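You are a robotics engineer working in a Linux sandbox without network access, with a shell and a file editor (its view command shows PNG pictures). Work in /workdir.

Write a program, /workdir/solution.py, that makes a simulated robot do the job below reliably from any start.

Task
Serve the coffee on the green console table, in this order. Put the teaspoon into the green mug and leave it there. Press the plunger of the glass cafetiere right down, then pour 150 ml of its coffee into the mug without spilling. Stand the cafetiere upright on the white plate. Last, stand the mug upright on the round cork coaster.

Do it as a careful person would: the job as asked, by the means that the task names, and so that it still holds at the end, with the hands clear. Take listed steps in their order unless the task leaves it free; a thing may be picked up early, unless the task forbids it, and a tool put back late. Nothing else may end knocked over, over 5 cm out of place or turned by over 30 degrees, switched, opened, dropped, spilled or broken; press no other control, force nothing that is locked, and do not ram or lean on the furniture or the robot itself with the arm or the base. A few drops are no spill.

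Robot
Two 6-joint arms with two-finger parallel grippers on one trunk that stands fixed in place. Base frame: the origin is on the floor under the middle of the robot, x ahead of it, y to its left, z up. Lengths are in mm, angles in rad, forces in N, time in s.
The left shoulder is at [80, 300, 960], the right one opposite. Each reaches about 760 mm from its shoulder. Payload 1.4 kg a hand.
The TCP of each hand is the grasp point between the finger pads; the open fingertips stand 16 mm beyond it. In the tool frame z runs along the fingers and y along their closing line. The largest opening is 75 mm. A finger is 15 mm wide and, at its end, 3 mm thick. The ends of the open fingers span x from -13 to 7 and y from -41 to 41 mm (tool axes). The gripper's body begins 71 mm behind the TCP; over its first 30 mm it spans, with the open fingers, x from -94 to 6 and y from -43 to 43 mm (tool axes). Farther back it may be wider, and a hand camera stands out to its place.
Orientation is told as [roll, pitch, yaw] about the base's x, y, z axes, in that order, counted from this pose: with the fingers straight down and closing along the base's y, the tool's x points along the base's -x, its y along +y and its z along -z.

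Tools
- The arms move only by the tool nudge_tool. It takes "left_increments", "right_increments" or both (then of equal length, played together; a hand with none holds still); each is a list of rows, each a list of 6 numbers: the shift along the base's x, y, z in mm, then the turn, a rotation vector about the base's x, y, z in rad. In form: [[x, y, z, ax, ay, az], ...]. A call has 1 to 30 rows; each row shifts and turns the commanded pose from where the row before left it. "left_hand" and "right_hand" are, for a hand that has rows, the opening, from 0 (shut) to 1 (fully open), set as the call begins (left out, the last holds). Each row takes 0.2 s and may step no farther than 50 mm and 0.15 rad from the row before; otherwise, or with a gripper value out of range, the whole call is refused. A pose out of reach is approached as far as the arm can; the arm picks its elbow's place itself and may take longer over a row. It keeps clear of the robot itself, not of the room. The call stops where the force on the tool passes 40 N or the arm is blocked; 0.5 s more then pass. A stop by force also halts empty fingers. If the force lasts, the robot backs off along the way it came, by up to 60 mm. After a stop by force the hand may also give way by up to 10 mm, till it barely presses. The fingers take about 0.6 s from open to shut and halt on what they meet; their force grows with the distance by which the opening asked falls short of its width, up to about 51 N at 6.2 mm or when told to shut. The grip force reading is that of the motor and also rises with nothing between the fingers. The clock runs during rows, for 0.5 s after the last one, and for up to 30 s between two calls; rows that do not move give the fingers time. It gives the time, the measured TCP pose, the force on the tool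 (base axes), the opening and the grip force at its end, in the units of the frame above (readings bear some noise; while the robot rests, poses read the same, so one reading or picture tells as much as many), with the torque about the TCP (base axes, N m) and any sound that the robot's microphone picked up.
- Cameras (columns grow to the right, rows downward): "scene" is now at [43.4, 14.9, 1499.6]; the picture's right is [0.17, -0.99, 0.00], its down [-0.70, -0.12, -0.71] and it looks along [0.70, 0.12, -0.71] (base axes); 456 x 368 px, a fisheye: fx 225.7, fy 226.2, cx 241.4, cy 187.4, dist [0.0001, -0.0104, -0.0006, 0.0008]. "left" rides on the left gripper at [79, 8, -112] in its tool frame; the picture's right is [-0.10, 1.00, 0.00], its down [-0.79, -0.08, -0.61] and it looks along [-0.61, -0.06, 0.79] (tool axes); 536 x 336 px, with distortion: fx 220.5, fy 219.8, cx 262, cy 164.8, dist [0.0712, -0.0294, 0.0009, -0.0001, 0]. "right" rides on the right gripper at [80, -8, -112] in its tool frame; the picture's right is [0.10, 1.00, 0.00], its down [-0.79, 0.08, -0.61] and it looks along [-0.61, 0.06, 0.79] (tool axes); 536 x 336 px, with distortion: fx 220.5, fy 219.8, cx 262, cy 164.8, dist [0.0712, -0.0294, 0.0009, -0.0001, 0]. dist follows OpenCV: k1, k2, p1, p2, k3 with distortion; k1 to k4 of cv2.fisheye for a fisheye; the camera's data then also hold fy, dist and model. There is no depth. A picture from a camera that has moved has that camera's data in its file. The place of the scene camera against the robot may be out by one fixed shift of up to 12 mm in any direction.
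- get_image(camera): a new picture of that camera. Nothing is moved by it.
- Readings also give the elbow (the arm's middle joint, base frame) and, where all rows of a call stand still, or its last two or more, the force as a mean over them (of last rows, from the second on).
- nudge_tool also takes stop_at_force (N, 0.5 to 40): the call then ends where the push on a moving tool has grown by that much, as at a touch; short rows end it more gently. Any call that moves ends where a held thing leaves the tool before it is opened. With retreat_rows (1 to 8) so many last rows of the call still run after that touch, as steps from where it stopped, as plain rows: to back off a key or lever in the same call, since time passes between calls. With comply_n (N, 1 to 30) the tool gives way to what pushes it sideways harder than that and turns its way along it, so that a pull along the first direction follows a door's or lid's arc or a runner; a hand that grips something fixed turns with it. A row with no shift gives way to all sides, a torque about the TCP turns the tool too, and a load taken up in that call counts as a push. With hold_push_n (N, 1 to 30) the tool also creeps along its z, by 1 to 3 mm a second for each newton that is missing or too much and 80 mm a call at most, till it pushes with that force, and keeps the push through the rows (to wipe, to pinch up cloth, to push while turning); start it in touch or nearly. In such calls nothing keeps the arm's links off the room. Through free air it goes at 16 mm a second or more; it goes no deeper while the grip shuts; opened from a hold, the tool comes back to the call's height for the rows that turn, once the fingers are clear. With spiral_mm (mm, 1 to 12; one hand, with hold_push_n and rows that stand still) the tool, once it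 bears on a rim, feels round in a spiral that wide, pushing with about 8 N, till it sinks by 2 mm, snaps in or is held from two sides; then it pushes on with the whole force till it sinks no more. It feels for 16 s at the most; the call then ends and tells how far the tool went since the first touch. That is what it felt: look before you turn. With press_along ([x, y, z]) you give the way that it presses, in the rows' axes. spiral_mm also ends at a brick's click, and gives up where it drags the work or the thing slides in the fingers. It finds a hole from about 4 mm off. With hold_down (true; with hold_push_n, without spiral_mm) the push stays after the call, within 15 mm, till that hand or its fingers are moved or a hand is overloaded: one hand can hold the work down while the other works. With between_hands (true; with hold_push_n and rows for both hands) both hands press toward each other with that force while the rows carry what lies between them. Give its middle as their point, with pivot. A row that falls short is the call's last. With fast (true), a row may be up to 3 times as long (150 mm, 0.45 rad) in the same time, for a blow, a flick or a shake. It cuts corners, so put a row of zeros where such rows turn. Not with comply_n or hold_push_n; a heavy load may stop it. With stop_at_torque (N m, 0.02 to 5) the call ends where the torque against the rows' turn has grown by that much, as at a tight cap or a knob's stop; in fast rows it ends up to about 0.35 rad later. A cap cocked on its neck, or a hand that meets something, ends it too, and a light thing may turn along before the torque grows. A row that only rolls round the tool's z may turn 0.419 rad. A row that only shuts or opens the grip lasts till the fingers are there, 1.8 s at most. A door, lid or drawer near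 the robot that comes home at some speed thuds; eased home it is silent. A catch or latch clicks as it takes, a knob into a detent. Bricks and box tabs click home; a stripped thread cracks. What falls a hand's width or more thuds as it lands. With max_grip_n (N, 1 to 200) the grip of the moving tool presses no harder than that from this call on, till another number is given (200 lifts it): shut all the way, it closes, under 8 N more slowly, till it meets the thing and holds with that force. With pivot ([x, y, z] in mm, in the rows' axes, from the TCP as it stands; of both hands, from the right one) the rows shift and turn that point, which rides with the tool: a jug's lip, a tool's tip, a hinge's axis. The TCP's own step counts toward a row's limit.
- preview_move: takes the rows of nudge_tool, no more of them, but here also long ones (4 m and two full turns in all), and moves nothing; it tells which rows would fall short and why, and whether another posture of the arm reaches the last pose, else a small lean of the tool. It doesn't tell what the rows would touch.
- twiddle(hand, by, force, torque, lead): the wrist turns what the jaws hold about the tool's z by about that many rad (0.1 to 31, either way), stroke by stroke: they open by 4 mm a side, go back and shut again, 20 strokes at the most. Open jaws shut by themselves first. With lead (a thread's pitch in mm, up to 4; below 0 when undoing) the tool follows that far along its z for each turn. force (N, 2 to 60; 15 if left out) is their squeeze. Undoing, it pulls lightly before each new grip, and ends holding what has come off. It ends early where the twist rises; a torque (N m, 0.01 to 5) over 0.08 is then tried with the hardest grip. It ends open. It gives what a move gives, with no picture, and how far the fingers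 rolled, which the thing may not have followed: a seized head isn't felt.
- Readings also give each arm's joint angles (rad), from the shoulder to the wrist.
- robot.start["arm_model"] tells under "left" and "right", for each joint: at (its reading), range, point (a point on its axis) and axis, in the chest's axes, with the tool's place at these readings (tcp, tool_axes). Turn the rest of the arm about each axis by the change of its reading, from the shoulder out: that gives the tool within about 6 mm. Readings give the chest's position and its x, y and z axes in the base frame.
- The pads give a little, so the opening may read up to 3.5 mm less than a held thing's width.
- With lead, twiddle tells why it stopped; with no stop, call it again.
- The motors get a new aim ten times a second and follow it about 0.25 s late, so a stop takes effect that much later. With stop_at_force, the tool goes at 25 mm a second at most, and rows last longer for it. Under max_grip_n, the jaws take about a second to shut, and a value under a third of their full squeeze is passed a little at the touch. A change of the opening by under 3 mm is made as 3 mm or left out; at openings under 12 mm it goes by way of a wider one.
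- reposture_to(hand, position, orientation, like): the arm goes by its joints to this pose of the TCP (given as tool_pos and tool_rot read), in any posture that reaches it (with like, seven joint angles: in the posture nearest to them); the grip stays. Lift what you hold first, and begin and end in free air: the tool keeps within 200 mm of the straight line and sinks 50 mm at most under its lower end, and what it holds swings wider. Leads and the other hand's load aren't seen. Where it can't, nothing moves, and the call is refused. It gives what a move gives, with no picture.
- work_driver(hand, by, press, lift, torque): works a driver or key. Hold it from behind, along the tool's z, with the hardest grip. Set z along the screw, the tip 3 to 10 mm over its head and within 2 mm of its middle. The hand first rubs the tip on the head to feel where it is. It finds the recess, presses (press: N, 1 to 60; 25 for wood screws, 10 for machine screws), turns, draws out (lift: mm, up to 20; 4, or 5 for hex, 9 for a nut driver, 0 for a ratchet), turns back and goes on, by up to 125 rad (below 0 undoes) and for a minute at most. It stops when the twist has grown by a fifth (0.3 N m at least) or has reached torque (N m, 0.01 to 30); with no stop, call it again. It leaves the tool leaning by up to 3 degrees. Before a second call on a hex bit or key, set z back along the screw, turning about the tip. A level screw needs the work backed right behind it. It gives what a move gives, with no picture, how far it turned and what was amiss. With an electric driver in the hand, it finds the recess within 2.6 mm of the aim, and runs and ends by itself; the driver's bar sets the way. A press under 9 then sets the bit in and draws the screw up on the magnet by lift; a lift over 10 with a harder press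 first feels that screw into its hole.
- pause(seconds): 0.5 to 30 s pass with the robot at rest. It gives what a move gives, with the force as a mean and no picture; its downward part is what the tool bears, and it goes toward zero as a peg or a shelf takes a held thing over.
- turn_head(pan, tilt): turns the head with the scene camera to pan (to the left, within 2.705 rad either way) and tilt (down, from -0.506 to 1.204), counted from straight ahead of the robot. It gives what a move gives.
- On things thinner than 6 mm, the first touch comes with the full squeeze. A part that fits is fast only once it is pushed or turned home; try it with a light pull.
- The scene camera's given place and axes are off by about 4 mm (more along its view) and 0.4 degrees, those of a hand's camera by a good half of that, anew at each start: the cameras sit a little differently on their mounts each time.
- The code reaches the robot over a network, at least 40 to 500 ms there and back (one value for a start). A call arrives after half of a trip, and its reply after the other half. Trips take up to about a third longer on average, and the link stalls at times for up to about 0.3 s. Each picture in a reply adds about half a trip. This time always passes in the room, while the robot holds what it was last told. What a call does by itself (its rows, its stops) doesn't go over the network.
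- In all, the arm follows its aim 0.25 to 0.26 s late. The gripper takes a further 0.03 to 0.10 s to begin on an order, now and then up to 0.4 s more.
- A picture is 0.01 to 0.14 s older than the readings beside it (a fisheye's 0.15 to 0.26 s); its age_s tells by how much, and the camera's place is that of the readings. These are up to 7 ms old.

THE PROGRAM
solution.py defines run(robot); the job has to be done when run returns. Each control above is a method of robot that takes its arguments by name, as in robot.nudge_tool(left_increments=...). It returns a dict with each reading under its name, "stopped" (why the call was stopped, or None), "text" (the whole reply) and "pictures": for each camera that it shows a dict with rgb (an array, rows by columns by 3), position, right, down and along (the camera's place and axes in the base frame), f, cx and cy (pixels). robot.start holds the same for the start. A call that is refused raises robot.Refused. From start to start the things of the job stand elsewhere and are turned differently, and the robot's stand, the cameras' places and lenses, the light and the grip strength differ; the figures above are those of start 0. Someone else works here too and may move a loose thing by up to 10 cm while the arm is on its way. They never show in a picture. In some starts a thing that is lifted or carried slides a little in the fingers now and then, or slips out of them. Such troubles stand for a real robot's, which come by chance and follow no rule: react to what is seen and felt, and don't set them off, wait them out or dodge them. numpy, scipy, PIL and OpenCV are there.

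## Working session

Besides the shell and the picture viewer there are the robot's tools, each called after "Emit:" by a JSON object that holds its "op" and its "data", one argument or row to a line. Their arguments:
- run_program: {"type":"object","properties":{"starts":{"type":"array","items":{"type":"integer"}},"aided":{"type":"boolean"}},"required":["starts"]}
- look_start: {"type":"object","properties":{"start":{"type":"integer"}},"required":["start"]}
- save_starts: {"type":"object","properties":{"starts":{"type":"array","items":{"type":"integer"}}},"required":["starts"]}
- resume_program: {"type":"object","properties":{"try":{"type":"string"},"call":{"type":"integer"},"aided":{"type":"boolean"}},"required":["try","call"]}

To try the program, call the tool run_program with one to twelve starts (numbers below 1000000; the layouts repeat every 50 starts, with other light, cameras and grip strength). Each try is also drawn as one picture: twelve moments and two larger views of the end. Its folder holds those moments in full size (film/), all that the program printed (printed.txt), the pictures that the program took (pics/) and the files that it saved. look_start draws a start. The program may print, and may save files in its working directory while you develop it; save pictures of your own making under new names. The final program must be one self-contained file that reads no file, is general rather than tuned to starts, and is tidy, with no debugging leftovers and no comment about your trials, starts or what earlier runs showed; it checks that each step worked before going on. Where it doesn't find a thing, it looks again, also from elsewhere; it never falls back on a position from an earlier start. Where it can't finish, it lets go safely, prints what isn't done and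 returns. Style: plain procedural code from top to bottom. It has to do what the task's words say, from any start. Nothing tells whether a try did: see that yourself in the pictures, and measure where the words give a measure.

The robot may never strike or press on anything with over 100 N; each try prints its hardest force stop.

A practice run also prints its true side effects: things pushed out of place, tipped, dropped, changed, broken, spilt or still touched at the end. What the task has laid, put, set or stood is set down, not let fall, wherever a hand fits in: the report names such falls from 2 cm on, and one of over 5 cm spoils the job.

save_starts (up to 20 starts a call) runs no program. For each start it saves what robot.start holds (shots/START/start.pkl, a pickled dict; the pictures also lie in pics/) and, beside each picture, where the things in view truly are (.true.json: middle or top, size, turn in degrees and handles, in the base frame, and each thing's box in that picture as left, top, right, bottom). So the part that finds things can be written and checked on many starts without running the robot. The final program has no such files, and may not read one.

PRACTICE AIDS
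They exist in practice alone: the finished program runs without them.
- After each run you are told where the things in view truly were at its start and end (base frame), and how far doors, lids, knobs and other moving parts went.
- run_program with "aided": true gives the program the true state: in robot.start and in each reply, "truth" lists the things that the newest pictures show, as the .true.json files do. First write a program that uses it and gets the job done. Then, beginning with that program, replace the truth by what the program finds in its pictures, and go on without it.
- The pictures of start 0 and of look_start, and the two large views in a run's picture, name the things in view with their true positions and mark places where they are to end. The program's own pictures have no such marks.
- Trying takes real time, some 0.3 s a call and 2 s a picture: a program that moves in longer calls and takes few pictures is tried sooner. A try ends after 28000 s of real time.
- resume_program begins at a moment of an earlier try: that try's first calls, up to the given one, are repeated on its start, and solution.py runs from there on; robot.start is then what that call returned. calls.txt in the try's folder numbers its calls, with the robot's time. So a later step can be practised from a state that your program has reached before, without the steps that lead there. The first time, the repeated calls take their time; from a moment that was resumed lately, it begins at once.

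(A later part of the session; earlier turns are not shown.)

```bash
cd /workdir; cat src/p5.py
```

```text
# ---------------------------------------------------------------- the plunger

KNOB_GAP = 52.0
KNOB_RETREAT = np.array([0.0, 0.0, -70.0])
POT_GAP = 41.0
POT_GRIP = (np.array([95.0, 11.0, 72.0]), aim(90 * DEG, 18 * DEG))      # from the side, one finger inside the handle
STEEP_POT_GRIP = (np.array([95.0, 3.0, 72.0]), aim(90 * DEG, 27 * DEG))     # keeps the hand's camera above the plate
POT_STANDOFFS = [np.array([0.0, -95.0, 20.0]), np.array([0.0, -45.0, 4.0])]
POT_CENTRE = np.array([3.0, 0.0, 75.0])
POT_LOAD = (8.7, (POT_CENTRE - POT_GRIP[0]) @ POT_GRIP[1])


def knob_pose(s, height, heading, pitch):
    """The tool on the knob. Fingers that point upward to reach it come level as it sinks toward the lid."""
    return place(s, "pot") + (height + 2) * UP, aim(heading, max(pitch, (2 - 0.2 * (height - KNOB_DOWN)) * DEG))


def knob_ease(s, hand, heading, pitch, pot_yaw):
    """How easily the hand comes up to the knob this way and takes it down, with the cafetiere turned so."""
    middle = place(s, "pot")[:2]
    solids = np.vstack([obstacles(s, ["pot"]), cylinders("pot", np.r_[middle, pot_yaw])[3:], [*middle, 50, TABLE + 182, 0]])
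    poses = [knob_pose(s, height, heading, pitch) for height in np.unique(np.linspace(s.knob, KNOB_DOWN, 3))]
    return ease(hand, poses + [shifted(poses[0], poses[0][1] @ KNOB_RETREAT)], solids, KNOB_GAP)


def knob_ways(s):
    """For each hand and pitch, a run of headings from which it might take the knob."""
    for hand, pitch in product(SIDE, np.array([16, 8, 24, 0, -10, -22]) * DEG):
        if pitch >= 0 or s.knob > KNOB_DOWN:
            yield hand, pitch, bearing(place(s, "pot") - shoulder(hand)) + np.arange(-70, 71, 10) * DEG


def knob_height(s, views):
    heights = np.arange(KNOB_DOWN - 4, KNOB_UP + 5, 2.0)
    return heights[np.argmax([scores(s, views, "pot", knob_outline(h), s.x[None, SLOT["pot"]])[0] for h in heights])]


def take_knob(s, hand, height, heading, pitch):
    grip = compose(inverse(thing_pose(s, "pot")), knob_pose(s, height, heading, pitch))
    if not close_in(s, hand, "pot", grip, [grip[1] @ KNOB_RETREAT], KNOB_GAP):
        return False
    slide(s, hand, knob_pose(s, height, heading, pitch), 15)
    settle(s, hand)
    if 17 < set_fingers(s, hand, 0) < 30:
        return True
    s.handled.add("pot")
    let_go(s, hand, KNOB_GAP, KNOB_RETREAT)
    return False


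def push_home(s, hand, heading, pitch):
    """Take the knob down, pushing harder step by step till it sinks no more. Gives how far it went."""
    arm, top = s.arm[hand], true_pose(s, hand)[0][2]
    poses = [knob_pose(s, height, heading, pitch) for height in np.linspace(s.knob, KNOB_DOWN, 21)[1:]]
    arm.centre, bottom = np.zeros(3), poses[-1]
    follow(s, hand, poses, -np.minimum(np.arange(len(poses)) + 1.0, 3.0))
    for push in np.arange(5.0, 24.0, 2.0):
        height = true_pose(s, hand)[0][2]
        stopped = follow(s, hand, [bottom] * 5, [0.5 - push] + [-push] * 4)
        now = true_pose(s, hand)[0][2]
        if (stopped or height - now < 1.5) and now < bottom[0][2] + 10:
            break
    sunk = top - true_pose(s, hand)[0][2]
    follow(s, hand, [bottom] * 2, [arm.weight / 2, 0.0])
    return sunk


def press_plunger(s):
    """One attempt at pressing the plunger right down."""
    plans = [(knob_ease(s, hand, heading, pitch, yaw(s, "pot")) - 0.2 * abs(heading - headings.mean()), hand, heading, pitch)
             for hand, pitch, headings in knob_ways(s) for heading in headings]
    _, hand, heading, pitch = max(plans, key=lambda plan: plan[0])
    if not take_knob(s, hand, s.knob, heading, pitch):
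        return False
    sunk = push_home(s, hand, heading, pitch)
    felt_home = s.knob - sunk < KNOB_DOWN + 6 or sunk < 5
    s.knob = max(KNOB_DOWN, s.knob - sunk)
    let_go(s, hand, KNOB_GAP, KNOB_RETREAT)
    s.knob = knob_height(s, [take(s, hand)])
    if s.knob < KNOB_DOWN + (15 if felt_home else 4):       # half hidden by the lid, it seems higher than it is
        s.knob = KNOB_DOWN
    s.handled.add("pot")
    return s.knob == KNOB_DOWN


def pot_grip(s):
    by_plate = length((place(s, "pot") - place(s, "plate"))[:2]) < 260
    return STEEP_POT_GRIP if by_plate and s.poured > ENOUGH_ML else POT_GRIP


def pot_grip_ease(s, pot_yaw, spots=None):
    """How easily the right hand could take the cafetiere by its handle and lift it, were it turned so."""
    frame, solids = (place(s, "pot"), spin(UP * pot_yaw)), obstacles(s, ["pot"], spots)
    poses = [compose(frame, shifted(pot_grip(s), shift)) for shift in POT_STANDOFFS + [0 * UP]]
    return min(ease("right", poses, solids, POT_GAP, 10), ease("right", [shifted(poses[-1], 25 * UP)], solids, 12, 10, POT_LOAD))


def best_twist(s, spots=None):
    """(cost, angle): by how much the cafetiere should be turned on the spot so that its handle can be taken."""
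    now, middle, solids, best = yaw(s, "pot"), place(s, "pot"), obstacles(s, ["pot"], spots), (np.inf, 0.0)
    spare = pot_grip_ease(s, now, spots)
    if spare > 0.5 and abs(wrap(now + 90 * DEG)) < 60 * DEG:
        return 1 - spare, 0.0

    def handle_room(angle):
        handle = np.array(cylinders("pot", np.r_[middle[:2], angle])[3:])
        return room_around(np.c_[handle[:, :2], handle[:, 4] + handle[:, 2] + middle[2] - TABLE, handle[:, 2]], solids)

    for goal, sense in product(np.arange(-140, -39, 10) * DEG, (1, -1)):
        angle, spare = sense * ((sense * (goal - now)) % (2 * np.pi)), pot_grip_ease(s, goal, spots)
        cost = 0.5 + abs(angle) / 4 + 2 * (1 - spare) + (goal + 95 * DEG) ** 2
        if spare > 0.1 and cost < best[0]:
            rooms = [handle_room(a) for a in now + np.linspace(0, angle, 2 + int(abs(angle) / 0.15))]
            if min(rooms) > min(6, rooms[0] - 2):
                best = (cost, angle)
    return best


def twist_pot(s, angle):
    """Turn the cafetiere on the spot by its pressed knob, in one stroke toward this angle."""
    best = (-np.inf, None)
    for hand, pitch, headings in knob_ways(s):
        headings = headings[::int(np.sign(angle))]
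        for i, first in enumerate(headings[:-1]):
            spare = 1.0
            for heading in headings[i:i + 9]:
                stroke = np.clip(heading - first, -abs(angle), abs(angle))
                spare = min(spare, knob_ease(s, hand, first + stroke, pitch, yaw(s, "pot") + stroke))
                if spare < 0.3:
                    break
                merit = abs(stroke) + 0.4 * spare - 0.1 * abs(first + stroke / 2 - headings.mean())
                if merit > best[0] and stroke:
                    best = (merit, (hand, pitch, first, stroke))
                if abs(stroke) >= abs(angle):
                    break
    if best[1] is None:
        return
    hand, pitch, first, stroke = best[1]
    if take_knob(s, hand, KNOB_DOWN - 5, first, pitch):
        slide(s, hand, knob_pose(s, KNOB_DOWN - 6, first + stroke, pitch), turn=0.07)
        s.x[SLOT["pot"]][2] += stroke
        let_go(s, hand, KNOB_GAP, KNOB_RETREAT)
        s.handled.add("pot")


# ---------------------------------------------------------------- carrying

MUG_GAP = 36.0
MUG_RETREAT = np.array([-15.0, 0.0, -65.0])
LETTING_GO = {"mug": (MUG_GAP, MUG_RETREAT), "pot": (POT_GAP, POT_STANDOFFS[0] @ POT_GRIP[1])}
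HELD_GAP = {"mug": (2.0, 12.0), "pot": (7.0, 17.0)}
DROOP = {"mug": 0.5, "pot": 0.045}      # how far a thing tips in the fingers, in rad per N m
EDGE_ROOM = {"mug": 50.0, "pot": 85.0}      # from the table's front edge, for a thing that may hang askew
LIFT = {"mug": 20.0, "pot": 26.0, "coaster": 22.0, "plate": 42.0}       # to carry a thing, or to bring it over one


def hold(s, hand, name, grip, weight, centre):
    """Note that a hand has gripped a thing, whose weight (at a centre in its frame) will tip it a little in the fingers."""
    arm, torque = s.arm[hand], weight * np.cross(UP, centre - grip[0]) / 1000
    s.held, s.slant[name], arm.home, arm.planned = name, LEVEL, s.x[SLOT[name]].copy(), grip
    arm.load, arm.centre, arm.slid = weight, (centre - grip[0]) @ grip[1], False
    arm.grip, arm.squeeze = (grip[0], spin(-DROOP[name] * torque) @ grip[1]), s.reading[hand + "_gripper_force"]


def still_holds(s, hand):
    return HELD_GAP[s.held][0] < finger_gap(s, hand) < HELD_GAP[s.held][1]


def holds_tight(s, hand):
    return still_holds(s, hand) and s.reading[hand + "_gripper_force"] > 0.7 * s.arm[hand].squeeze


def held_frame(s, hand):
    return compose(true_pose(s, hand), inverse(s.arm[hand].grip))


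def spot_of(frame):
    return np.r_[frame[0][:2], bearing(frame[1][:, 1]) - np.pi / 2]


def mug_slid(s, hand):
    """See by the hand's camera how the mug hangs in the fingers, and allow for that at its foot. Gives how far it slid."""
    arm, view, tcp = s.arm[hand], take(s, hand), true_pose(s, hand)[0]
    arm.grip = arm.planned[0], arm.grip[1]
    camera, (origin, axes) = camera_pose(view, s.x), held_frame(s, hand)

    def layout(step):
        turn = spin(6 * DEG * step[3:])
        return camera, [(tcp + 4.0 * step[:3] + turn @ (origin - tcp), turn @ axes)]

    step = fit(s, view, {"mug": mug_outline()}, layout, 6)[0]
    shift = np.clip((origin - layout(step)[1][0][0]) @ axes, -25, 25)
    arm.grip = shifted(arm.grip, shift)
    return shift[2]


def pot_unmoved(s, hand):
    """Whether the hand's camera shows the cafetiere's upper half as it did at the last look."""
    arm = s.arm[hand]
    before, arm.view = arm.view, take(s, hand)
    corners = project(before, compose(arm.planned, before.mount), np.array([(30, -40, 85), (-25, -40, 165)]))
    (left, top), (right, bottom) = np.sort(corners, 0).astype(int)
    old, new = (np.gradient(cv2.GaussianBlur(view.shades[LIGHT], (0, 0), 1.5), axis=0)[top:bottom, left:right]
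                for view in (before, arm.view))
    old, new = (np.clip(np.nan_to_num(edges), -0.06, 0.06) for edges in (old[14:-14, 14:-14], new))
    same_background = length(camera_pose(before, s.x)[0] - camera_pose(arm.view, s.x)[0]) < 50
    return cv2.matchTemplate(new, old, cv2.TM_CCORR_NORMED).max() > (0.5 if same_background else 0.35)


def sits_firmly(s, hand):
    """Whether the held thing is still where it was gripped. Pictures that deny it grip after grip are not believed."""
    unmoved = mug_slid(s, hand) < 8 and finger_gap(s, hand) > 4 if s.held == "mug" else pot_unmoved(s, hand)
    s.arm[hand].slid |= not unmoved and s.regrips < 5
    return not s.arm[hand].slid


def haul(s, hand, frames, creeping=False):
    """Lead the held thing through frames, taking up its weight first. False if the arm did not follow or the grip gives."""
    if not still_holds(s, hand):
        return False
    arm, weights = s.arm[hand], None
    poses = [compose(frame, arm.grip) for frame in frames]
    if not arm.weight:
        poses = [between_poses(arm.goal, poses[0], share) for share in (0.1, 0.25, 0.45, 0.7)] + poses
        weights = arm.load * np.minimum(np.arange(1, len(poses) + 1) / 4, 1)
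    stopped = follow(s, hand, poses, weights, creeping)
    s.x[SLOT[s.held]], s.base[s.held] = spot_of(held_frame(s, hand)), held_frame(s, hand)[0][2]
    arm.slid |= bool(stopped) or pose_error(s, hand) > 45 or not holds_tight(s, hand)
    return not arm.slid


def low_way(s, hand, end, lift):
    """The frames of the roomiest way to take the held thing to a spot, just above the table; None if none is clear."""
    solids, other, best = obstacles(s, [s.held]), balls_now(s, other_hand(hand)), (-22.0, None)
    start = s.x[SLOT[s.held]]
    end = np.r_[end[:2], start[2] + wrap(end[2] - start[2])]
    aside = np.cross(UP, unit((end - start) * [1, 1, 0]))
    for offset, share in product((0, 40, -40, 80, -80, 120, -120, 170, -170), (0.5, 0.2, 0.8)):
        via = start + [share, share, 1] * (end - start) + offset * aside
        if offset and not bare_table(s, via, 35):
            continue
        spots = resample(np.array([start, via, end]) * [1, 1, 150], 15) / [1, 1, 150]
        frames = [(np.r_[spot[:2], TABLE + lift], spin(UP * spot[2])) for spot in spots]
        rooms = np.array([min(room_beside(s.held, spot, lift - 10, solids), spot[0] - s.front - 40,
                              room_around(other - [0, 0, lift, 0], np.array(cylinders(s.held, spot, s.knob))),
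                              25 * ease(hand, [compose(frame, s.arm[hand].grip)], solids, 12, 25, other=other))
                          for spot, frame in zip(spots, frames)])
        room = np.min(rooms - np.minimum(20, np.minimum(rooms[0], rooms[-1])))
        if room > best[0]:
            best = (room, frames)
        if room > -2:
            break
    return best[1]


def legs_of(s, hand, way):
    """The way cut where the grip is to be checked: before passing over anything and, with the cafetiere, often after."""
    arm, solids = s.arm[hand], obstacles(s, [s.held])
    clear = len(list(takewhile(lambda frame: room_beside(s.held, spot_of(frame), 0, solids) > 8, way)))
    if clear == len(way):
        return [way]
    bearable = [i for i, frame in enumerate(way[:-1]) if give(hand, compose(frame, arm.grip), (arm.load, arm.centre)) < 75]
    halts = [max([0] + [i for i in bearable if i < clear])]
    for i in bearable:
        if s.held == "pot" and i > halts[-1] and length(way[i][0] - way[halts[-1]][0]) > 30:
            halts.append(i)
    return [way[first + 1:last + 1] for first, last in zip([-1] + halts, halts + [len(way)])]


def carry(s, hand, end, lift):
    """Take the held thing to just above a spot, checking the grip on the way. Whether it got there."""
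    way = end is not None and low_way(s, hand, end, lift)
    if not way:
        return False
    legs = legs_of(s, hand, way)
    for i, leg in enumerate(legs):
        checked = s.held == "pot" or i + 1 < len(legs)
        if not haul(s, hand, leg) or checked and not sits_firmly(s, hand):
            return False
    settle(s, hand, 3)
    s.arm[hand].slid |= not holds_tight(s, hand)
    return not s.arm[hand].slid


def set_down(s, hand, spot):
    """Lower the held thing onto the spot below it and let that take its weight over."""
    if s.held == "mug":
        mug_slid(s, hand)
    arm, frame = s.arm[hand], frame_at(s, spot)
    low, standing = compose(frame, arm.grip), compose(frame, (arm.grip[0], arm.planned[1]))
    above = shifted(low, max(8.0, arm.goal[0][2] - low[0][2] - 10) * UP)
    down, shares = line(arm.goal, above, 7) + line(above, low, 7), np.array([0.2, 0.4, 0.6, 0.8, 1.0, 1.0])
    poses = down + [between_poses(low, standing, share) for share in shares]
    follow(s, hand, poses, [arm.weight] * len(down) + list(arm.weight * (1 - shares)))
    s.x[SLOT[s.held]], s.base[s.held], arm.weight = spot, frame[0][2], 0.0


def release(s, hand):
    """Let go of the held thing. If it is still in the air, stand it down first: here, or else where it came from."""
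    arm, name = s.arm[hand], s.held
    s.regrips = s.regrips + 1 if arm.slid else 0
    if arm.weight and still_holds(s, hand):
        here = s.x[SLOT[name]].copy()
        if name == "pot" and arm.slid:      # till its foot touched something; lifted again, it would hang askew
            arm.grip = shifted(arm.grip, np.clip(0.6 * (s.base[name] - TABLE), 0, 25) * UP)
        elif room_beside(name, here, 20 * (floor_at(s, here) > TABLE), obstacles(s, [name])) < 0:
            haul(s, hand, low_way(s, hand, arm.home, LIFT["plate"]) or [frame_at(s, here, LIFT[name])])
        if still_holds(s, hand):
            x, y, angle = s.x[SLOT[name]]
            set_down(s, hand, np.array([max(x, s.front + EDGE_ROOM[name]), y, angle]))
    let_go(s, hand, *LETTING_GO[name])


def stand_on(s, hand, name, plan):
    """Take the held thing to the plate or the coaster and stand it there, at the spot that a plan gives."""
    for _ in range(2):
        spot = plan()
        if not carry(s, hand, spot, LIFT[name]):
            break
        if not has_moved(s, name):
            set_down(s, hand, spot)
            break
    release(s, hand)


# ---------------------------------------------------------------- moving the mug

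def sticking_out(s):
    """The bearings of the mug's handle and of the spoon's stem, in the mug's frame."""
    return np.array([0.0, s.lean or 0.0])


def mug_grips(s):
    """(cost, grip) for the pinches on the mug's rim with which the left hand can take it."""
    frame, solids, found = thing_pose(s, "mug"), obstacles(s, ["mug"]), []
    natural = bearing(frame[0] - shoulder("left")) - yaw(s, "mug")
    for offset, side, pitch in product(np.arange(-60, 61, 15) * DEG, (1, -1), np.array([48, 35, 60, 24]) * DEG):
        where = natural + offset + side * np.pi / 2
        grip = 40.5 * toward(where) + 92 * UP, aim(natural + offset, pitch)
        behind = wrap(sticking_out(s) - where) * side       # the fingers come in from this side
        crowded = np.max(ramp(np.abs(behind - 10 * DEG), 75 * DEG, 45 * DEG))
        poses = [compose(frame, shifted(grip, shift)) for shift in (0 * UP, grip[1] @ MUG_RETREAT)]
        spare = ease("left", poses, solids, MUG_GAP)
        if spare > 0.15 and crowded < 1:
            found.append((2 * crowded + 1 - spare + (offset / 2) ** 2 + abs(pitch - 48 * DEG), grip))
    return by_cost(found)


def mug_move_ease(s, grip, spot):
    """How easily the left hand could stand the mug at a spot with this grip."""
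    frame, solids = frame_at(s, spot), obstacles(s, ["mug", "coaster"])
    poses = [compose(frame, shifted(grip, shift)) for shift in (0 * UP, grip[1] @ MUG_RETREAT)]
    return min(ease("left", poses, solids, MUG_GAP), room_beside("mug", spot, 0, solids) / 15)


def lift_mug(s, grip):
    """Take the mug by its rim and lift it a little. Whether the left hand has it."""
    if not close_in(s, "left", "mug", grip, [grip[1] @ MUG_RETREAT + 15 * UP], MUG_GAP):
        return False
    origin, axes = frame = thing_pose(s, "mug")
    slide(s, "left", compose(frame, shifted(grip, -25 * grip[1][:, 2])), 15)
    settle(s, "left", 3.5)
    slide(s, "left", compose(frame, grip), 9)
    settle(s, "left", 4, 1)
    set_fingers(s, "left", 0)
    hold(s, "left", "mug", grip, 3.4 + 0.0098 * s.poured, np.array([3.0, 0.0, 45.0]))
    if haul(s, "left", [(np.r_[origin[:2], TABLE + LIFT["mug"]], axes)]):
        settle(s, "left", 5, 1)
        return True
    release(s, "left")
    return False


def best_mug_move(s, keep_off=()):
    """(cost, grip, spot) for standing the mug where it can be filled and lets the cafetiere be taken."""
    now, grips, solids, spots = s.x[SLOT["mug"]], mug_grips(s)[:16], np.vstack([obstacles(s, ["mug"]), *keep_off]), []
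    for x, y in product(range(400, 626, 25), range(-88, 361, 28)):
        if bare_table(s, np.array([x, y]), 62):
            for turn in np.arange(-90, 91, 30) * DEG:
                spot = np.array([x, y, now[2] + turn])
                room = room_beside("mug", spot, 0, solids)
                if room > 15 and length(spot - now) > 20:
                    spots.append((min(best_pour(s, spot)[0], 9.0) + length(spot[:2] - now[:2]) / 200 + 0.2 * abs(turn)
                                  + ramp(room, 45, 15), spot))
    best = (np.inf, None, None)
    for cost, spot in by_cost(spots)[:120]:
        if cost < best[0] - 0.5:
            cost_of_move, grip = cheapest((own + 4 * (1 - mug_move_ease(s, grip, spot)), grip) for own, grip in grips)
            if cost_of_move < 4 and cost + cost_of_move < best[0]:
                total = cost + cost_of_move + best_twist(s, {"mug": spot})[0]
                best = (total, grip, spot) if total < best[0] else best
    return best


def move_mug(s, move):
    _, grip, spot = move
    if grip and lift_mug(s, grip):
        if carry(s, "left", spot, LIFT["mug"]):
            set_down(s, "left", spot)
        release(s, "left")


def coaster_spot(s, grip):
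    """(cost, spot) for standing the mug on the coaster with this grip."""
    spots = {turn: np.r_[place(s, "coaster")[:2], yaw(s, "mug") + turn] for turn in np.arange(-90, 91, 15) * DEG}
    eases = {turn: mug_move_ease(s, grip, spot) for turn, spot in spots.items()}
    return cheapest((4 * (1 - eases[turn]) + 0.1 * abs(turn), spots[turn]) for turn in spots if eases[turn] > -0.2)


def mug_onto_coaster(s):
    """One attempt at standing the mug on the coaster, unless it stands there."""
    if length(place(s, "coaster")[:2] - place(s, "mug")[:2]) < 14:
        return True
    grip = cheapest((cost + coaster_spot(s, grip)[0], grip) for cost, grip in mug_grips(s))[1]
    if grip is None:
        move_mug(s, best_mug_move(s))
    elif lift_mug(s, grip):
        stand_on(s, "left", "coaster", lambda: coaster_spot(s, grip)[1])
    return False
```

```bash
cd /workdir; cat src/p6.py src/p9.py
```

```text
# ---------------------------------------------------------------- pouring

LIP = np.array([-46.0, 0.0, 167.0])
WANTED_ML, ENOUGH_ML, RUN_ON_ML = 150.0, 140.0, 5.0
FIRST_TILT, LAST_TILT = 45 * DEG, 92 * DEG
EASY_SIDE = -125 * DEG      # with its handle this way, the upright cafetiere bends the wrist little


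def pouring_frame(mug, side, tilt):
    """The cafetiere's frame when it is tilted so far toward the mug from this side (the bearing of its handle)."""
    axes, early = spin(UP * side) @ spin(-EY * tilt), ramp(tilt, FIRST_TILT, 0)
    out, height = 20 + 57 * early, max(LIFT["pot"] + 167 * np.cos(tilt), 112 + 45 * np.cos(tilt))
    return mug + out * toward(side) + height * UP - axes @ LIP, axes @ spin(UP * (EASY_SIDE - side) * early)


def best_pour(s, spot):
    """(cost, side) of the best way to pour into the mug, were it standing at this spot."""
    mug, best = np.r_[spot[:2], TABLE], (np.inf, None)
    solids = obstacles(s, ["pot", "mug"])
    for side in np.arange(-125, -64, 10) * DEG:
        frames = [pouring_frame(mug, side, tilt) for tilt in (0, FIRST_TILT, 88 * DEG)]
        poses = [compose(frame, POT_GRIP) for frame in frames]
        crowded = np.max(ramp(np.abs(wrap(spot[2] + sticking_out(s) - side)), 85 * DEG, 50 * DEG))
        bend = max(give("right", poses[0], POT_LOAD) - 5, give("right", poses[1], POT_LOAD))
        overhang = ramp(frames[0][0][0] - s.front, 75, 45)
        cost = 2 * crowded + overhang + (side + 95 * DEG) ** 2 + 3 * ramp(bend, 58, 74)
        if max(crowded, overhang) < 1 and cost < best[0]:
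            spare = ease("right", poses, solids, 12, 20, POT_LOAD)
            spare = min(spare, room_beside("pot", np.r_[frames[0][0][:2], EASY_SIDE], 10, solids) / 15)
            if spare > 0.2:
                best = min(best, (cost + 2 * (1 - spare), side))
    return best


def place_mug(s):
    """See to it that the mug stands where it can be filled and lets the cafetiere be taken. True if it did before."""
    cost_of_staying = best_pour(s, s.x[SLOT["mug"]])[0] + best_twist(s)[0]
    if cost_of_staying < 2.5:
        return True
    move = best_mug_move(s)
    if move[0] + 0.5 >= cost_of_staying:
        return cost_of_staying < np.inf
    move_mug(s, move)
    return False


def face_handle(s):
    """Turn the cafetiere till the right hand can take its handle. True if it could before."""
    cost, angle = best_twist(s)
    if angle:
        twist_pot(s, angle)
    return cost < np.inf and not angle


def take_pot(s):
    """Grip the cafetiere's handle; if it leans, the hand does not. Whether the right hand has it."""
    level = pot_grip(s)
    grip = level[0], thing_pose(s, "pot")[1].T @ spin(UP * yaw(s, "pot")) @ level[1]
    if not close_in(s, "right", "pot", grip, POT_STANDOFFS, POT_GAP):
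        return False
    settle(s, "right")
    slide(s, "right", compose(thing_pose(s, "pot"), grip), 9)
    settle(s, "right", 4, 1)
    set_fingers(s, "right", 0)
    hold(s, "right", "pot", level, POT_LOAD[0] - 0.0098 * s.poured, POT_CENTRE)
    s.arm["right"].view = take(s, "right")
    return still_holds(s, "right")


def tilting(s, side, start, end):
    """The cafetiere's frames from one tilt (left out) to another, over the mug."""
    tilts = np.linspace(start, end, max(4, int(abs(end - start) / (4.5 * DEG))) + 1)[1:]
    return [pouring_frame(place(s, "mug"), side, tilt) for tilt in tilts]


def pouring_spot(s, side):
    return np.r_[pouring_frame(place(s, "mug"), side, 0)[0][:2], EASY_SIDE]


def way_to_mug(s):
    """(side, frames): how to bring the held cafetiere up to the mug; None if that is barred."""
    side = best_pour(s, s.x[SLOT["mug"]])[1]
    way = side and low_way(s, "right", pouring_spot(s, side), LIFT["pot"])
    return way and (side, way)


def pouring_balls(s, side, way):
    """Balls that cover the right arm and the cafetiere on their way to the mug and all through the pour."""
    balls = []
    for frame in (way + tilting(s, side, 0, LAST_TILT))[::3]:
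        balls += [arm_balls("right", joints_for("right", compose(frame, POT_GRIP)), 12),
                  np.c_[frame[0] + np.outer([150, KNOB_DOWN], frame[1][:, 2]), [62, 14]]]
    return np.vstack(balls)


def watch_pour(s):
    """Note how full the mug is and where the knob is over it. False if either does not show or the cafetiere has slid."""
    arm, firm, view = s.arm["right"], sits_firmly(s, "right"), take(s, "left")
    mug, frame = mug_in_view(s, view), held_frame(s, "right")
    if mug is None:
        return False
    if length(mug - s.peeped) < 5:      # found better before the lid came over it
        mug = s.peeped
    poured = coffee_in_mug(s, view, mug) or s.poured
    arm.weight, s.poured = arm.weight - 0.0098 * (poured - s.poured), poured
    knob = "knob", knob_outline(KNOB_DOWN, 16), shifted(frame, mug - place(s, "mug"))
    slid, strength = find_part(s, view, *knob, 22.0, 0.15)
    if not firm or strength > 0.4 and length(slid) > 28:
        return False
    slid, strength = find_part(s, view, *knob, 10.0)
    if strength > 0.4 and length(slid) > 6:
        arm.grip = shifted(arm.grip, -0.5 * slid @ frame[1])
    return strength > 0.3


def pour_on(s, side, tilt):
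    """Tilt the cafetiere on from this tilt, in ever smaller steps, till the mug has its coffee. Gives the last tilt."""
    before = [s.poured] * 2
    while tilt < LAST_TILT and (watch_pour(s) or watch_pour(s)):
        missing, gain = WANTED_ML - RUN_ON_ML - s.poured, max(0.0, (s.poured - before[-2]) / 2)
        before.append(s.poured)
        if missing < 0.5 + 0.3 * gain:
            break
        if pose_error(s, "right") > 9 and missing > 50:
            learn_trim(s, "right")
        start, tilt = tilt, tilt + np.clip((missing - gain) / 80, 0.1, 1.3) * DEG
        if not haul(s, "right", tilting(s, side, start, tilt), creeping=True):
            break
    return tilt


def fill_mug(s, side):
    """Pour, hold back and read the level once it is calm; top up if that is short. Gives the last tilt."""
    tilts = np.linspace(0, FIRST_TILT, 6)
    for start, tilt in zip(tilts, tilts[1:]):
        if not (haul(s, "right", tilting(s, side, start, tilt)) and sits_firmly(s, "right")):
            return tilt
    settle(s, "right", 4, 2)
    for _ in range(3):
        tilt = pour_on(s, side, tilt)
        if tilt == FIRST_TILT:
            break
        back, s.drained = max(FIRST_TILT, tilt - 14 * DEG), tilt >= LAST_TILT
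        haul(s, "right", tilting(s, side, tilt, back))
        s.reading = s.robot.pause(seconds=2.5)
        if not watch_pour(s) or s.poured > ENOUGH_ML + 2 or s.drained:
            return back
        tilt -= 0.5 * DEG
        haul(s, "right", tilting(s, side, back, tilt - 4 * DEG) + tilting(s, side, tilt - 4 * DEG, tilt))
    return tilt


def plate_spot(s):
    """The spot on the plate at which the right arm holds the cafetiere most easily; None if it cannot get there."""
    solids, plans = obstacles(s, ["pot"]), []
    for angle in np.arange(-160, -39, 10) * DEG:
        spot = np.r_[(place(s, "plate") - 5 * toward(angle))[:2], angle]        # its foot hangs a little toward the handle
        poses = [compose(frame_at(s, spot, lift), shifted(s.arm["right"].planned, shift))
                 for lift, shift in ((30, 0 * UP), (0, 0 * UP), (0, POT_STANDOFFS[0]))]
        spare = min(ease("right", poses[:1], solids, 12, 10, POT_LOAD), ease("right", poses, solids, POT_GAP, 10))
        if spare > -0.5:
            plans.append((give("right", poses[0], POT_LOAD) / 30 - 2 * spare, spot))
    return cheapest(plans)[1]


def pour_coffee(s):
    """One attempt at the pour or at what it needs first; the cafetiere goes on to the plate in the same grip."""
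    if s.drained or not (place_mug(s) and face_handle(s)):
        return False
    plan = take_pot(s) and way_to_mug(s)
    plan = plan and peep(s, -20 * DEG, pouring_balls(s, *plan)) and way_to_mug(s)
    if plan and haul(s, "right", plan[1]) and sits_firmly(s, "right"):
        arm, side = s.arm["right"], plan[0]
        grip, view, tilt = arm.grip, arm.view, fill_mug(s, side)
        arm.grip, arm.view, arm.load = grip, view, arm.weight
        if haul(s, "right", tilting(s, side, tilt, 0)) and s.poured > ENOUGH_ML and sits_firmly(s, "right"):
            stand_on(s, "right", "plate", lambda: plate_spot(s))
    if s.held:
        release(s, "right")
    return s.poured > ENOUGH_ML


def pot_onto_plate(s):
    """One attempt at standing the cafetiere on the plate, unless it stands there."""
    if length(place(s, "plate")[:2] - place(s, "pot")[:2]) < 20:
        return True
    if (pot_grip_ease(s, yaw(s, "pot")) > 0.3 or face_handle(s)) and take_pot(s):
        stand_on(s, "right", "plate", lambda: plate_spot(s))
    if s.held:
        release(s, "right")
    return False


# ---------------------------------------------------------------- the job

def begin(robot):
    """The program's state, with both hands raised from the table."""
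    start = robot.start
    s = SimpleNamespace(robot=robot, reading=start, x=np.zeros(len(SPREAD)), cov=np.diag(SPREAD ** 2), known=set(),
                        handled=set(), held=None, seen={}, missed={}, base=dict.fromkeys(THINGS, TABLE), slant=dict.fromkeys(THINGS, LEVEL), knob=KNOB_UP, lean=None,
                        put_at=np.nan, peeped=None, poured=0.0, drained=False, regrips=0, detours=0, pan=None, front=np.inf, clutter=np.zeros((0, 5)), views=[], first_views=[], mount={}, arm={})
    for hand in SIDE:
        pose = read_pose(start, hand)
        s.mount[hand] = compose(inverse(pose), camera_as_read(start["pictures"][hand]))
        s.arm[hand] = SimpleNamespace(command=pose, goal=pose, trim=np.zeros(6), way=np.zeros(6), weight=0.0, load=0.0,
                                      centre=np.zeros(3), grip=None, planned=None, home=None, view=None, squeeze=0.0, slid=False, balls=NO_BALLS)
    for hand in SIDE:
        x, y, z = s.arm[hand].goal[0]
        slide(s, hand, (np.array([x - 15, y, max(z, TABLE + 108)]), aim(0, 72 * DEG)), 30)
    s.first_views = [take(s, hand) for hand in SIDE]
    return s


def serve(s):
    """The last step's attempt: it ends only when one look shows the cafetiere and the mug in their places."""
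    return pot_onto_plate(s) and mug_onto_coaster(s)


def achieve(s, attempt, tries):
    """Look at the table and make an attempt, again and again till it tells that its step is done."""
    for _ in range(tries):
        if not (survey(s) or survey(s)):
            return False
        if attempt(s):
            return True
    return False


def run(robot):
    s = begin(robot)
    steps = [(spoon_into_mug, 8, "the teaspoon is not in the mug"), (press_plunger, 6, "the plunger is not pressed down"),
             (pour_coffee, 14, "the 150 ml are not poured"), (pot_onto_plate, 8, "the cafetiere is not on the plate"),
             (serve, 8, "the mug is not on the coaster")]
    for i, (attempt, tries, _) in enumerate(steps):
        if not achieve(s, attempt, tries):
            print("Not done: " + "; ".join(step[2] for step in steps[i:]) + ".")
            break
    for hand in SIDE:
        rest(s, hand)
```

```bash
cd /workdir; cat src/dev.py src/x0.py; cat lg.sh lv.py; W=150 ./lg.sh 062_start179 200 420 | head -120
```

```text
# ================================================================ DEV ONLY
import pickle, time, traceback
np.set_printoptions(precision=1, suppress=True, linewidth=200)
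_LOG = open('log.txt', 'w')
_S = [None]
_N = [0]; _moves = []
def log(*a):
    s = _S[0]
    print('%6.1f' % (s.reading['time'] if s else 0), *a, file=_LOG, flush=True)
def _fmt(v):
    if isinstance(v, (bool, np.bool_, str, type(None))): return str(v)
    if isinstance(v, (float, np.floating)): return '%.2f' % v
    if isinstance(v, np.ndarray) and v.size <= 6: return str(v.round(2))
    if isinstance(v, tuple) and len(v) == 2 and isinstance(v[1], np.ndarray) and v[1].shape == (3, 3):
        z, x = v[1][:, 2], v[1][:, 0]
        h, p = np.arctan2(z[1], z[0]), -np.arcsin(z[2]); m = aim(h, p).T @ v[1]
        return '<%s h%.0f p%.0f r%.0f>' % (v[0].round(0), h / DEG, p / DEG, np.arctan2(m[1, 0], m[0, 0]) / DEG)
    if isinstance(v, tuple) and len(v) <= 4: return '(' + ','.join(_fmt(k) for k in v) + ')'
    if isinstance(v, int): return str(v)
    return '_'
_depth = [0]
def _trace(name):
    if name not in globals(): return
    f = globals()[name]
    def g(s, *a, **k):
        _S[0] = s
        log('  ' * _depth[0] + name, *map(_fmt, a), *('%s=%s' % (i, _fmt(j)) for i, j in k.items()))
        _depth[0] += 1
        try: r = f(s, *a, **k)
        finally: _depth[0] -= 1
        if r is not None: log('  ' * _depth[0] + '->', name, _fmt(r))
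        return r
    globals()[name] = g
_follow, _refine, _take, _support = follow, refine, take, support
def follow(s, hand, poses, weights=None, *c, **o):
    _S[0] = s
    r = _follow(s, hand, poses, weights, *c, **o)
    t = true_pose(s, hand); R = s.reading; A = s.arm[hand]; q = joints_for(hand, poses[-1])
    _moves.append((hand, len(poses), q, true_joints(s, hand), A.way.copy(), A.trim.copy(), sag(hand, q, A.weight, A.centre), A.weight, s.held, R[hand + '_finger_gap'], R['time']))
    log('  ' * _depth[0] + '.', hand[0], len(poses), _fmt(poses[-1]), 'err', t[0] - poses[-1][0], turn_between(poses[-1][1], t[1]) / DEG,
        'lag %.0f' % length(read_pose(R, hand)[0] - s.arm[hand].command[0]), 'F', R[hand + '_force'], 'gap', R[hand + '_finger_gap'], R[hand + '_gripper_force'],
        'w%.1f' % s.arm[hand].weight, r or '', R.get('sound') or '')
    return r
_views = []
def take(s, camera):
    v = _take(s, camera); _N[0] += 1; v.n = _N[0]
    _views.append((camera, v.picture, {k: u for k, u in s.reading.items() if k != 'pictures'}, s.x.copy(), s.cov.copy(), set(s.known), s.knob, dict(s.base), dict(held=s.held, slant=dict(s.slant), clutter=s.clutter, lean=s.lean, arm={h: SimpleNamespace(**{k: u for k, u in vars(s.arm[h]).items() if k != 'view'}) for h in SIDE}, goals={h: s.arm[h].goal for h in SIDE})))
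    log('  ' * _depth[0] + 'pic', len(_views) - 1, camera)
    return v
def refine(s, view, names):
    x0 = s.x.copy(); _refine(s, view, names); d = s.x - x0
    log('  ' * _depth[0] + 'refine', view.name, ' '.join('%s %s/%.2f' % (n[:3], (d[SLOT[n]] / [1, 1, DEG]), _support(s, [view], n, s.x[SLOT[n]])) for n in names),
        s.x[SLOT[view.name]] / DEG if view.name != 'scene' else '')
def where(s):
    log('AT', ' '.join('%s %s' % (n, s.x[SLOT[n]] / [1, 1, DEG]) for n in sorted(s.known)), 'knob', s.knob, 'lean', s.lean and round(s.lean / DEG), 'ml %.0f' % s.poured)
def snap(s, tag):
    where(s)
    d = {k: v for k, v in vars(s).items() if k != 'robot'}
    pickle.dump(d, open('snap_%s.pkl' % tag, 'wb')); log('SNAP', tag, 'calls', s.robot.n)
class _Count:
    def __init__(self, r): self.r, self.n, self.start, self.Refused = r, 0, r.start, r.Refused
    def __getattr__(self, k):
        def f(**a):
            self.n += 1; return getattr(self.r, k)(**a)
        return f
def restore(robot, path):
    s = SimpleNamespace(robot=robot, **{'put_at': np.nan, **pickle.load(open('/workdir/runs/' + path, 'rb'))}); _S[0] = s; return s
for _n in '''undisturbed measure close_in travel set_fingers pinch_spoon draw_spoon lay_spoon dip_spoon spoon_into_mug locate let_go press_plunger take_knob push_home knob_height twist_pot move_mug set_down mug_onto_coaster place_mug has_moved lift_mug peep pour_on take_pot fill_mug stand_on release pour_coffee pot_onto_plate'''.split() + TRACE.split(): _trace(_n)
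_survey, _K = survey, [0]
def survey(s):
    r = _survey(s); _K[0] += 1; snap(s, str(_K[0])); return r
_ml, _part, _lean = coffee_in_mug, find_part, spoon_lean
def coffee_in_mug(s, v, m):
    r = _ml(s, v, m); log('  ' * _depth[0] + 'ML %.0f' % r, 'tilt %.1f' % (np.arccos(held_frame(s, 'right')[1][2, 2]) / DEG) if s.held else ''); return r
def find_part(s, v, n, *a):
    r = _part(s, v, n, *a); log('  ' * _depth[0] + 'part', n, r[0], '%.2f' % r[1]); return r
def spoon_lean(s, v, m):
    r = _lean(s, v, m); log('  ' * _depth[0] + 'LEAN', r and round(r / DEG)); return r
_run = run
def run(robot):
    robot = _Count(robot)
    try: dev_run(robot)
    except Exception:
        log(traceback.format_exc()); print(traceback.format_exc()[-400:])
    finally:
        if _S[0]: where(_S[0]); pickle.dump((_views, _S[0].mount), open('views.pkl', 'wb')); pickle.dump(_moves, open('moves.pkl', 'wb'))
_mt = cv2.matchTemplate
def _match(a, b, m):
    r = _mt(a, b, m); log('  ' * _depth[0] + 'LIKE %.2f' % r.max(), np.array(np.unravel_index(np.argmax(r), r.shape)) - 14); return r
cv2.matchTemplate = _match

TRACE = 'sits_firmly mug_slid'
def dev_run(robot): _run(robot)
#!/bin/bash
# lg.sh RUN_START [from_t to_t] : condensed log
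awk -v a=${2:-0} -v b=${3:-99999} '$1+0>=a && $1+0<=b' runs/$1/log.txt | grep -v -E "refine|locate|undisturbed$|undisturbed True|measure _|measure True|close_in True| set_fingers (left|right)" | sed -E 's/ +/ /g; s/\. / /g; s/\[ /[/g; s/\.\]/]/g; s/, /,/g; s/ \]/]/g' | cut -c1-${W:-170}
# lv.py: all program sources + logged views
import pickle,time,sys,glob,re,functools
for f in('p1','p2','p3','p4','p5','p6'): exec(open(f'/workdir/src/{f}.py').read())
np.set_printoptions(precision=2,suppress=True,linewidth=170)
@functools.lru_cache(2)
def _V(run): return pickle.load(open(f'/workdir/runs/{run}/views.pkl','rb'))
def logged(run,i):
    V,mount=_V(run);cam,pic,rd,x,cov,known,knob,base=V[i][:8]
    s=SimpleNamespace(reading=rd,x=x.copy(),cov=cov.copy(),known=set(known),knob=knob,base=dict(base),mount=mount,held=None,lean=None,handled=set(),slant=dict.fromkeys(THINGS,LEVEL),poured=0.,put_at=np.nan,clutter=np.zeros((0,5)))
    if len(V[i])>8: vars(s).update(pickle.loads(pickle.dumps(V[i][8])))
    return s,make_view(s,cam,pic)
def sheet(ims,cols):
    H=max(i.shape[0] for i in ims);W=max(i.shape[1] for i in ims)
    ims=[np.pad(i,((0,H-i.shape[0]),(0,W-i.shape[1]),(0,0))) for i in ims]
    while len(ims)%cols: ims.append(ims[0]*0)
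    cv2.imwrite('/workdir/v/a.png',np.vstack([np.hstack(ims[i:i+cols]) for i in range(0,len(ims),cols)]))
 200.2  r 4 <[477 -82 1031] h-31 p14 r-6> err [-0.5 2.8 -8.1] [0.8 2.1 0.4] lag 72 F [5.3,11.4,-7.8] gap 11.3 51.1 w8.7 
 200.2 sits_firmly right
 200.2 pic 43 right
 200.2 LIKE 0.91 [0 0]
 200.2 -> sits_firmly True
 202.2  r 4 <[486 -84 1050] h-27 p12 r-15> err [2.2 1.1 -4.7] [-0 1.1 0.5] lag 68 F [4.0,7.8,-9.4] gap 11.3 51.1 w8.7 
 202.2 sits_firmly right
 202.2 pic 44 right
 202.2 LIKE 0.84 [-1 -1]
 202.2 -> sits_firmly True
 204.2  r 4 <[496 -80 1066] h-23 p11 r-25> err [0.4 1.1 -6.1] [-0.5 1.3 0.3] lag 70 F [-6.6,-7.3,-12.3] gap 11.3 50.5 w8.7 
 204.2 sits_firmly right
 204.2 pic 45 right
 204.2 LIKE 0.97 [0 0]
 204.2 -> sits_firmly True
 206.2  r 4 <[507 -71 1079] h-20 p12 r-35> err [-1.9 -2.5 0.9] [-0.4 1.1 0.2] lag 60 F [-2.4,-1.7,-8.0] gap 11.3 50.8 w8.7 
 206.2 sits_firmly right
 206.2 pic 46 right
 206.2 LIKE 0.96 [0 0]
 206.2 -> sits_firmly True
 208.2  r 4 <[519 -57 1089] h-18 p13 r-44> err [-1.2 -2.4 -0.8] [-0.4 0.7 -0.1] lag 60 F [-7.9,-8.4,-14.1] gap 11.3 51.0 w8.7 
 208.2 sits_firmly right
 208.2 pic 47 right
 208.2 LIKE 0.99 [0 0]
 208.2 -> sits_firmly True
 208.2 pour_on -1.66 0.79
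 208.2 sits_firmly right
 208.2 pic 48 right
 208.2 LIKE 1.00 [0 0]
 208.2 -> sits_firmly True
 208.2 pic 49 left
 208.2 part mug [-0.3 0.2 0.3] 0.45
 208.2 ML 0 tilt 45.5
 208.2 part knob [-1.6 3.4 -6.4] 0.60
 208.2 part knob [-1.4 3.3 -6.5] 0.60
 211.1  r 4 <[519 -58 1095] h-18 p13 r-46> err [-1.3 -1.1 -0.3] [-0.6 1 0.1] lag 59 F [-5.2,-5.8,-12.2] gap 11.3 51.2 w8.7 
 211.1 sits_firmly right
 211.1 pic 50 right
 211.1 LIKE 1.00 [0 0]
 211.1 -> sits_firmly True
 211.1 pic 51 left
 211.1 part mug [-0.4 0.3 0.4] 0.44
 211.1 ML 0 tilt 47.0
 211.1 part knob [0.6 0.8 -3.7] 0.60
 211.1 part knob [0.2 1.1 -3.5] 0.60
 213.7  r 4 <[519 -57 1098] h-18 p13 r-47> err [-0.7 -1.2 -1.7] [-0.9 1.1 0.2] lag 60 F [-4.6,-6.3,-10.9] gap 11.3 50.6 w8.7 
 213.7 sits_firmly right
 213.7 pic 52 right
 213.7 LIKE 0.98 [0 0]
 213.7 -> sits_firmly True
 213.7 pic 53 left
 213.7 part mug [-0.3 0.3 0.4] 0.45
 213.7 ML 0 tilt 48.6
 213.7 part knob [0.9 0.7 -3.8] 0.63
 213.7 part knob [0.2 1.2 -3.3] 0.63
 216.3  r 4 <[519 -56 1101] h-19 p12 r-48> err [-0.7 -1.3 -1.2] [-0.2 0.9 0.1] lag 59 F [-4.6,-6.1,-11.1] gap 11.3 51.3 w8.7 
 216.3 sits_firmly right
 216.3 pic 54 right
 216.3 LIKE 0.99 [0 0]
 216.3 -> sits_firmly True
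 216.3 pic 55 left
 216.3 part mug [-0.3 0.4 0.3] 0.44
 216.3 ML 0 tilt 49.2
 216.3 part knob [1.3 0.2 -4.1] 0.64
 216.3 part knob [0.6 0.7 -3.7] 0.64
 219.0  r 4 <[520 -54 1104] h-19 p12 r-50> err [0.2 -1.2 -1.2] [-1 1.3 0.1] lag 58 F [-6.2,-10.4,-12.7] gap 11.3 51.4 w8.7 
 219.0 sits_firmly right
 219.0 pic 56 right
 219.0 LIKE 0.94 [0 0]
 219.0 -> sits_firmly True
 219.0 pic 57 left
 219.0 part mug [-0.1 0.3 0.4] 0.45
 219.0 ML 0 tilt 51.4
 219.0 part knob [0.9 0.4 -3.9] 0.65
 219.0 part knob [0.1 1 -3.4] 0.65
 221.7  r 4 <[520 -53 1107] h-19 p12 r-51> err [0.1 -0.8 -0.6] [-0.9 1.1 0.2] lag 57 F [2.3,3.0,-8.2] gap 11.3 51.3 w8.7 
 221.7 sits_firmly right
 221.7 pic 58 right
 221.7 LIKE 0.94 [0 0]
 221.7 -> sits_firmly True
 221.7 pic 59 left
 221.7 part mug [-0.2 0.4 0.4] 0.45
 221.7 ML 0 tilt 52.5
 221.7 part knob [2.4 -0 -4.9] 0.66
 221.7 part knob [0.9 1 -4] 0.66
 224.3  r 4 <[520 -52 1110] h-19 p11 r-52> err [-0 -1.3 -1.7] [-0.8 1.1 0] lag 57 F [-4.6,-7.2,-11.1] gap 11.3 50.8 w8.7 
 224.3 sits_firmly right
 224.3 pic 60 right
 224.3 LIKE 0.95 [0 0]
 224.3 -> sits_firmly True
 224.3 pic 61 left
 224.3 part mug [-0.1 0.3 0.3] 0.45
 224.3 ML 0 tilt 53.7
 224.3 part knob [1.7 0.2 -4.1] 0.66
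 224.3 part knob [0.7 0.8 -3.4] 0.66
 227.0  r 4 <[520 -51 1112] h-20 p11 r-53> err [-0.5 -0.9 -0.6] [-0.6 0.9 0.2] lag 55 F [-3.9,-6.3,-12.1] gap 11.3 50.9 w8.7 
 227.0 sits_firmly right
 227.0 pic 62 right
 227.0 LIKE 0.94 [0 0]
 227.0 -> sits_firmly True
 227.0 pic 63 left
 227.0 part mug [-0.1 0.3 0.3] 0.44
 227.0 ML 0 tilt 54.8
 227.0 part knob [1.9 -0 -4.1] 0.64
 227.0 part knob [0.7 0.8 -3.4] 0.64
 229.7  r 4 <[520 -49 1115] h-20 p11 r-55> err [-0.7 -1.2 -1.8] [-0.7 0.9 0] lag 56 F [-7.2,-11.4,-14.7] gap 11.3 50.7 w8.7 
 229.7 sits_firmly right
 229.7 pic 64 right
 229.7 LIKE 0.93 [0 0]
 229.7 -> sits_firmly True
 229.7 pic 65 left
 229.7 part mug [-0.3 0.3 0.4] 0.44
 229.7 ML 0 tilt 56.2
 229.7 part knob [2 -0.1 -4] 0.67
 229.7 part knob [0.6 0.9 -3.1] 0.67
 232.3  r 4 <[520 -48 1118] h-20 p10 r-56> err [-0.2 -1.4 -1.7] [-0.7 0.9 0.1] lag 55 F [-3.5,-5.6,-11.0] gap 11.3 50.9 w8.7 
 232.3 sits_firmly right
 232.3 pic 66 right
 232.3 LIKE 0.84 [0 -1]
 232.3 -> sits_firmly True
```

```bash
cd /workdir; for r in 175 176 179 180 181 182 183 184; do echo == $r; grep -B4 -E "LIKE 0\.[0-5]" runs/062_start$r/log.txt | grep -E "LIKE|pic|\. r" | sed -E 's/ +/ /g; s/err.*lag/lag/; s/F \[.*gap/gap/' | cut -c1-100 | tr '\n' ';' | sed 's/LIKE[^;]*;/&\n/g'; done
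```

```text
== 175
 274.2 . r 4 <[ 523. -74. 1111.] h-19 p11 r-53> lag 54 gap 11.1 52.0 w7.3 ; 277.4 pic 93 right; 277.4 LIKE 0.31 [-3 -6];
== 176
 356.4 . r 4 <[ 479. -41. 1107.] h-9 p11 r-53> lag 54 gap 11.6 50.7 w7.4 ; 359.6 pic 106 right; 359.6 LIKE 0.45 [1 1];
== 179
 277.2 . r 4 <[ 520. -51. 1112.] h-20 p11 r-54> lag 53 gap 11.3 51.3 w7.3 ; 280.4 pic 100 right; 280.4 LIKE 0.40 [ 0 -12];
 339.9 . r 10 <[ 539. -149. 1026.] h13 p27 r2> lag 83 gap 12.5 51.1 w7.3 ; 339.9 pic 112 right; 339.9 LIKE 0.28 [ 8 -4];
 383.6 . r 4 <[ 600. -204. 1026.] h50 p27 r2> lag 45 gap 12.5 51.2 w7.3 ; 383.6 pic 125 right; 383.6 LIKE 0.33 [-1 -2];
== 180
 266.4 . r 4 <[ 521. -74. 1112.] h-20 p11 r-53> lag 54 gap 11.6 53.3 w7.2 ; 269.5 pic 101 right; 269.5 LIKE 0.47 [2 4];
 323.6 . r 10 <[ 553. -177. 1026.] h15 p27 r2> lag 81 gap 12.5 53.0 w7.2 ; 323.6 pic 113 right; 323.6 LIKE 0.18 [-9 8];
 362.3 . r 4 <[ 609. -239. 1026.] h51 p27 r2> lag 44 gap 12.5 53.4 w7.2 ; 362.3 pic 126 right; 362.3 LIKE 0.33 [ 0 14];
 420.0 . r 5 <[ 611. -241. 1026.] h48 p27 r2> lag 45 gap 12.5 53.2 w7.2 ; 420.0 pic 137 right; 420.0 LIKE 0.57 [-6 2];
== 181
 280.8 . r 4 <[ 513. -74. 1109.] h-20 p11 r-53> lag 52 gap 11.2 60.5 w7.3 ; 284.0 pic 97 right; 284.0 LIKE 0.47 [-3 -9];
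 340.4 . r 11 <[ 565. -189. 1026.] h25 p27 r2> lag 70 gap 12.5 60.0 w7.2 ; 340.4 pic 109 right; 340.4 LIKE 0.27 [14 10];
 376.2 . r 5 <[ 572. -189. 1026.] h31 p27 r2> lag 79 gap 12.5 60.4 w7.2 ; 376.2 pic 120 right; 376.2 LIKE 0.54 [-10 1];
 379.4 . r 3 <[ 600. -236. 1026.] h47 p27 r2> lag 48 gap 12.5 59.8 w7.2 ; 379.4 pic 122 right; 379.4 LIKE 0.42 [ -6 -11];
== 182
 375.0 . r 4 <[ 523. -70. 1110.] h-19 p11 r-52> lag 61 gap 11.0 60.1 w7.3 ; 378.3 pic 112 right; 378.3 LIKE 0.33 [1 1];
== 183
 242.8 . r 19 <[ 446. -125. 1010.] h-34 p18 r2> lag 62 gap 11.8 52.9 w8.7 ; 242.8 pic 51 right; 242.8 LIKE 0.22 [11 14];
 352.4 . r 4 <[ 497. -97. 1109.] h-20 p11 r-53> lag 47 gap 11.2 52.2 w7.3 ; 355.5 pic 119 right; 355.5 LIKE 0.56 [0 0];
 363.1 . r 9 <[ 563. -267. 1026.] h36 p18 r2> lag 48 gap 11.2 53.0 w7.2 ; 363.1 pic 122 right; 363.1 LIKE 0.39 [-12 -14];
== 184
 352.0 . r 4 <[ 521. -75. 1111.] h-19 p11 r-53> lag 56 gap 11.3 54.9 w7.3 ; 355.3 pic 105 right; 355.3 LIKE 0.51 [-6 13];
```

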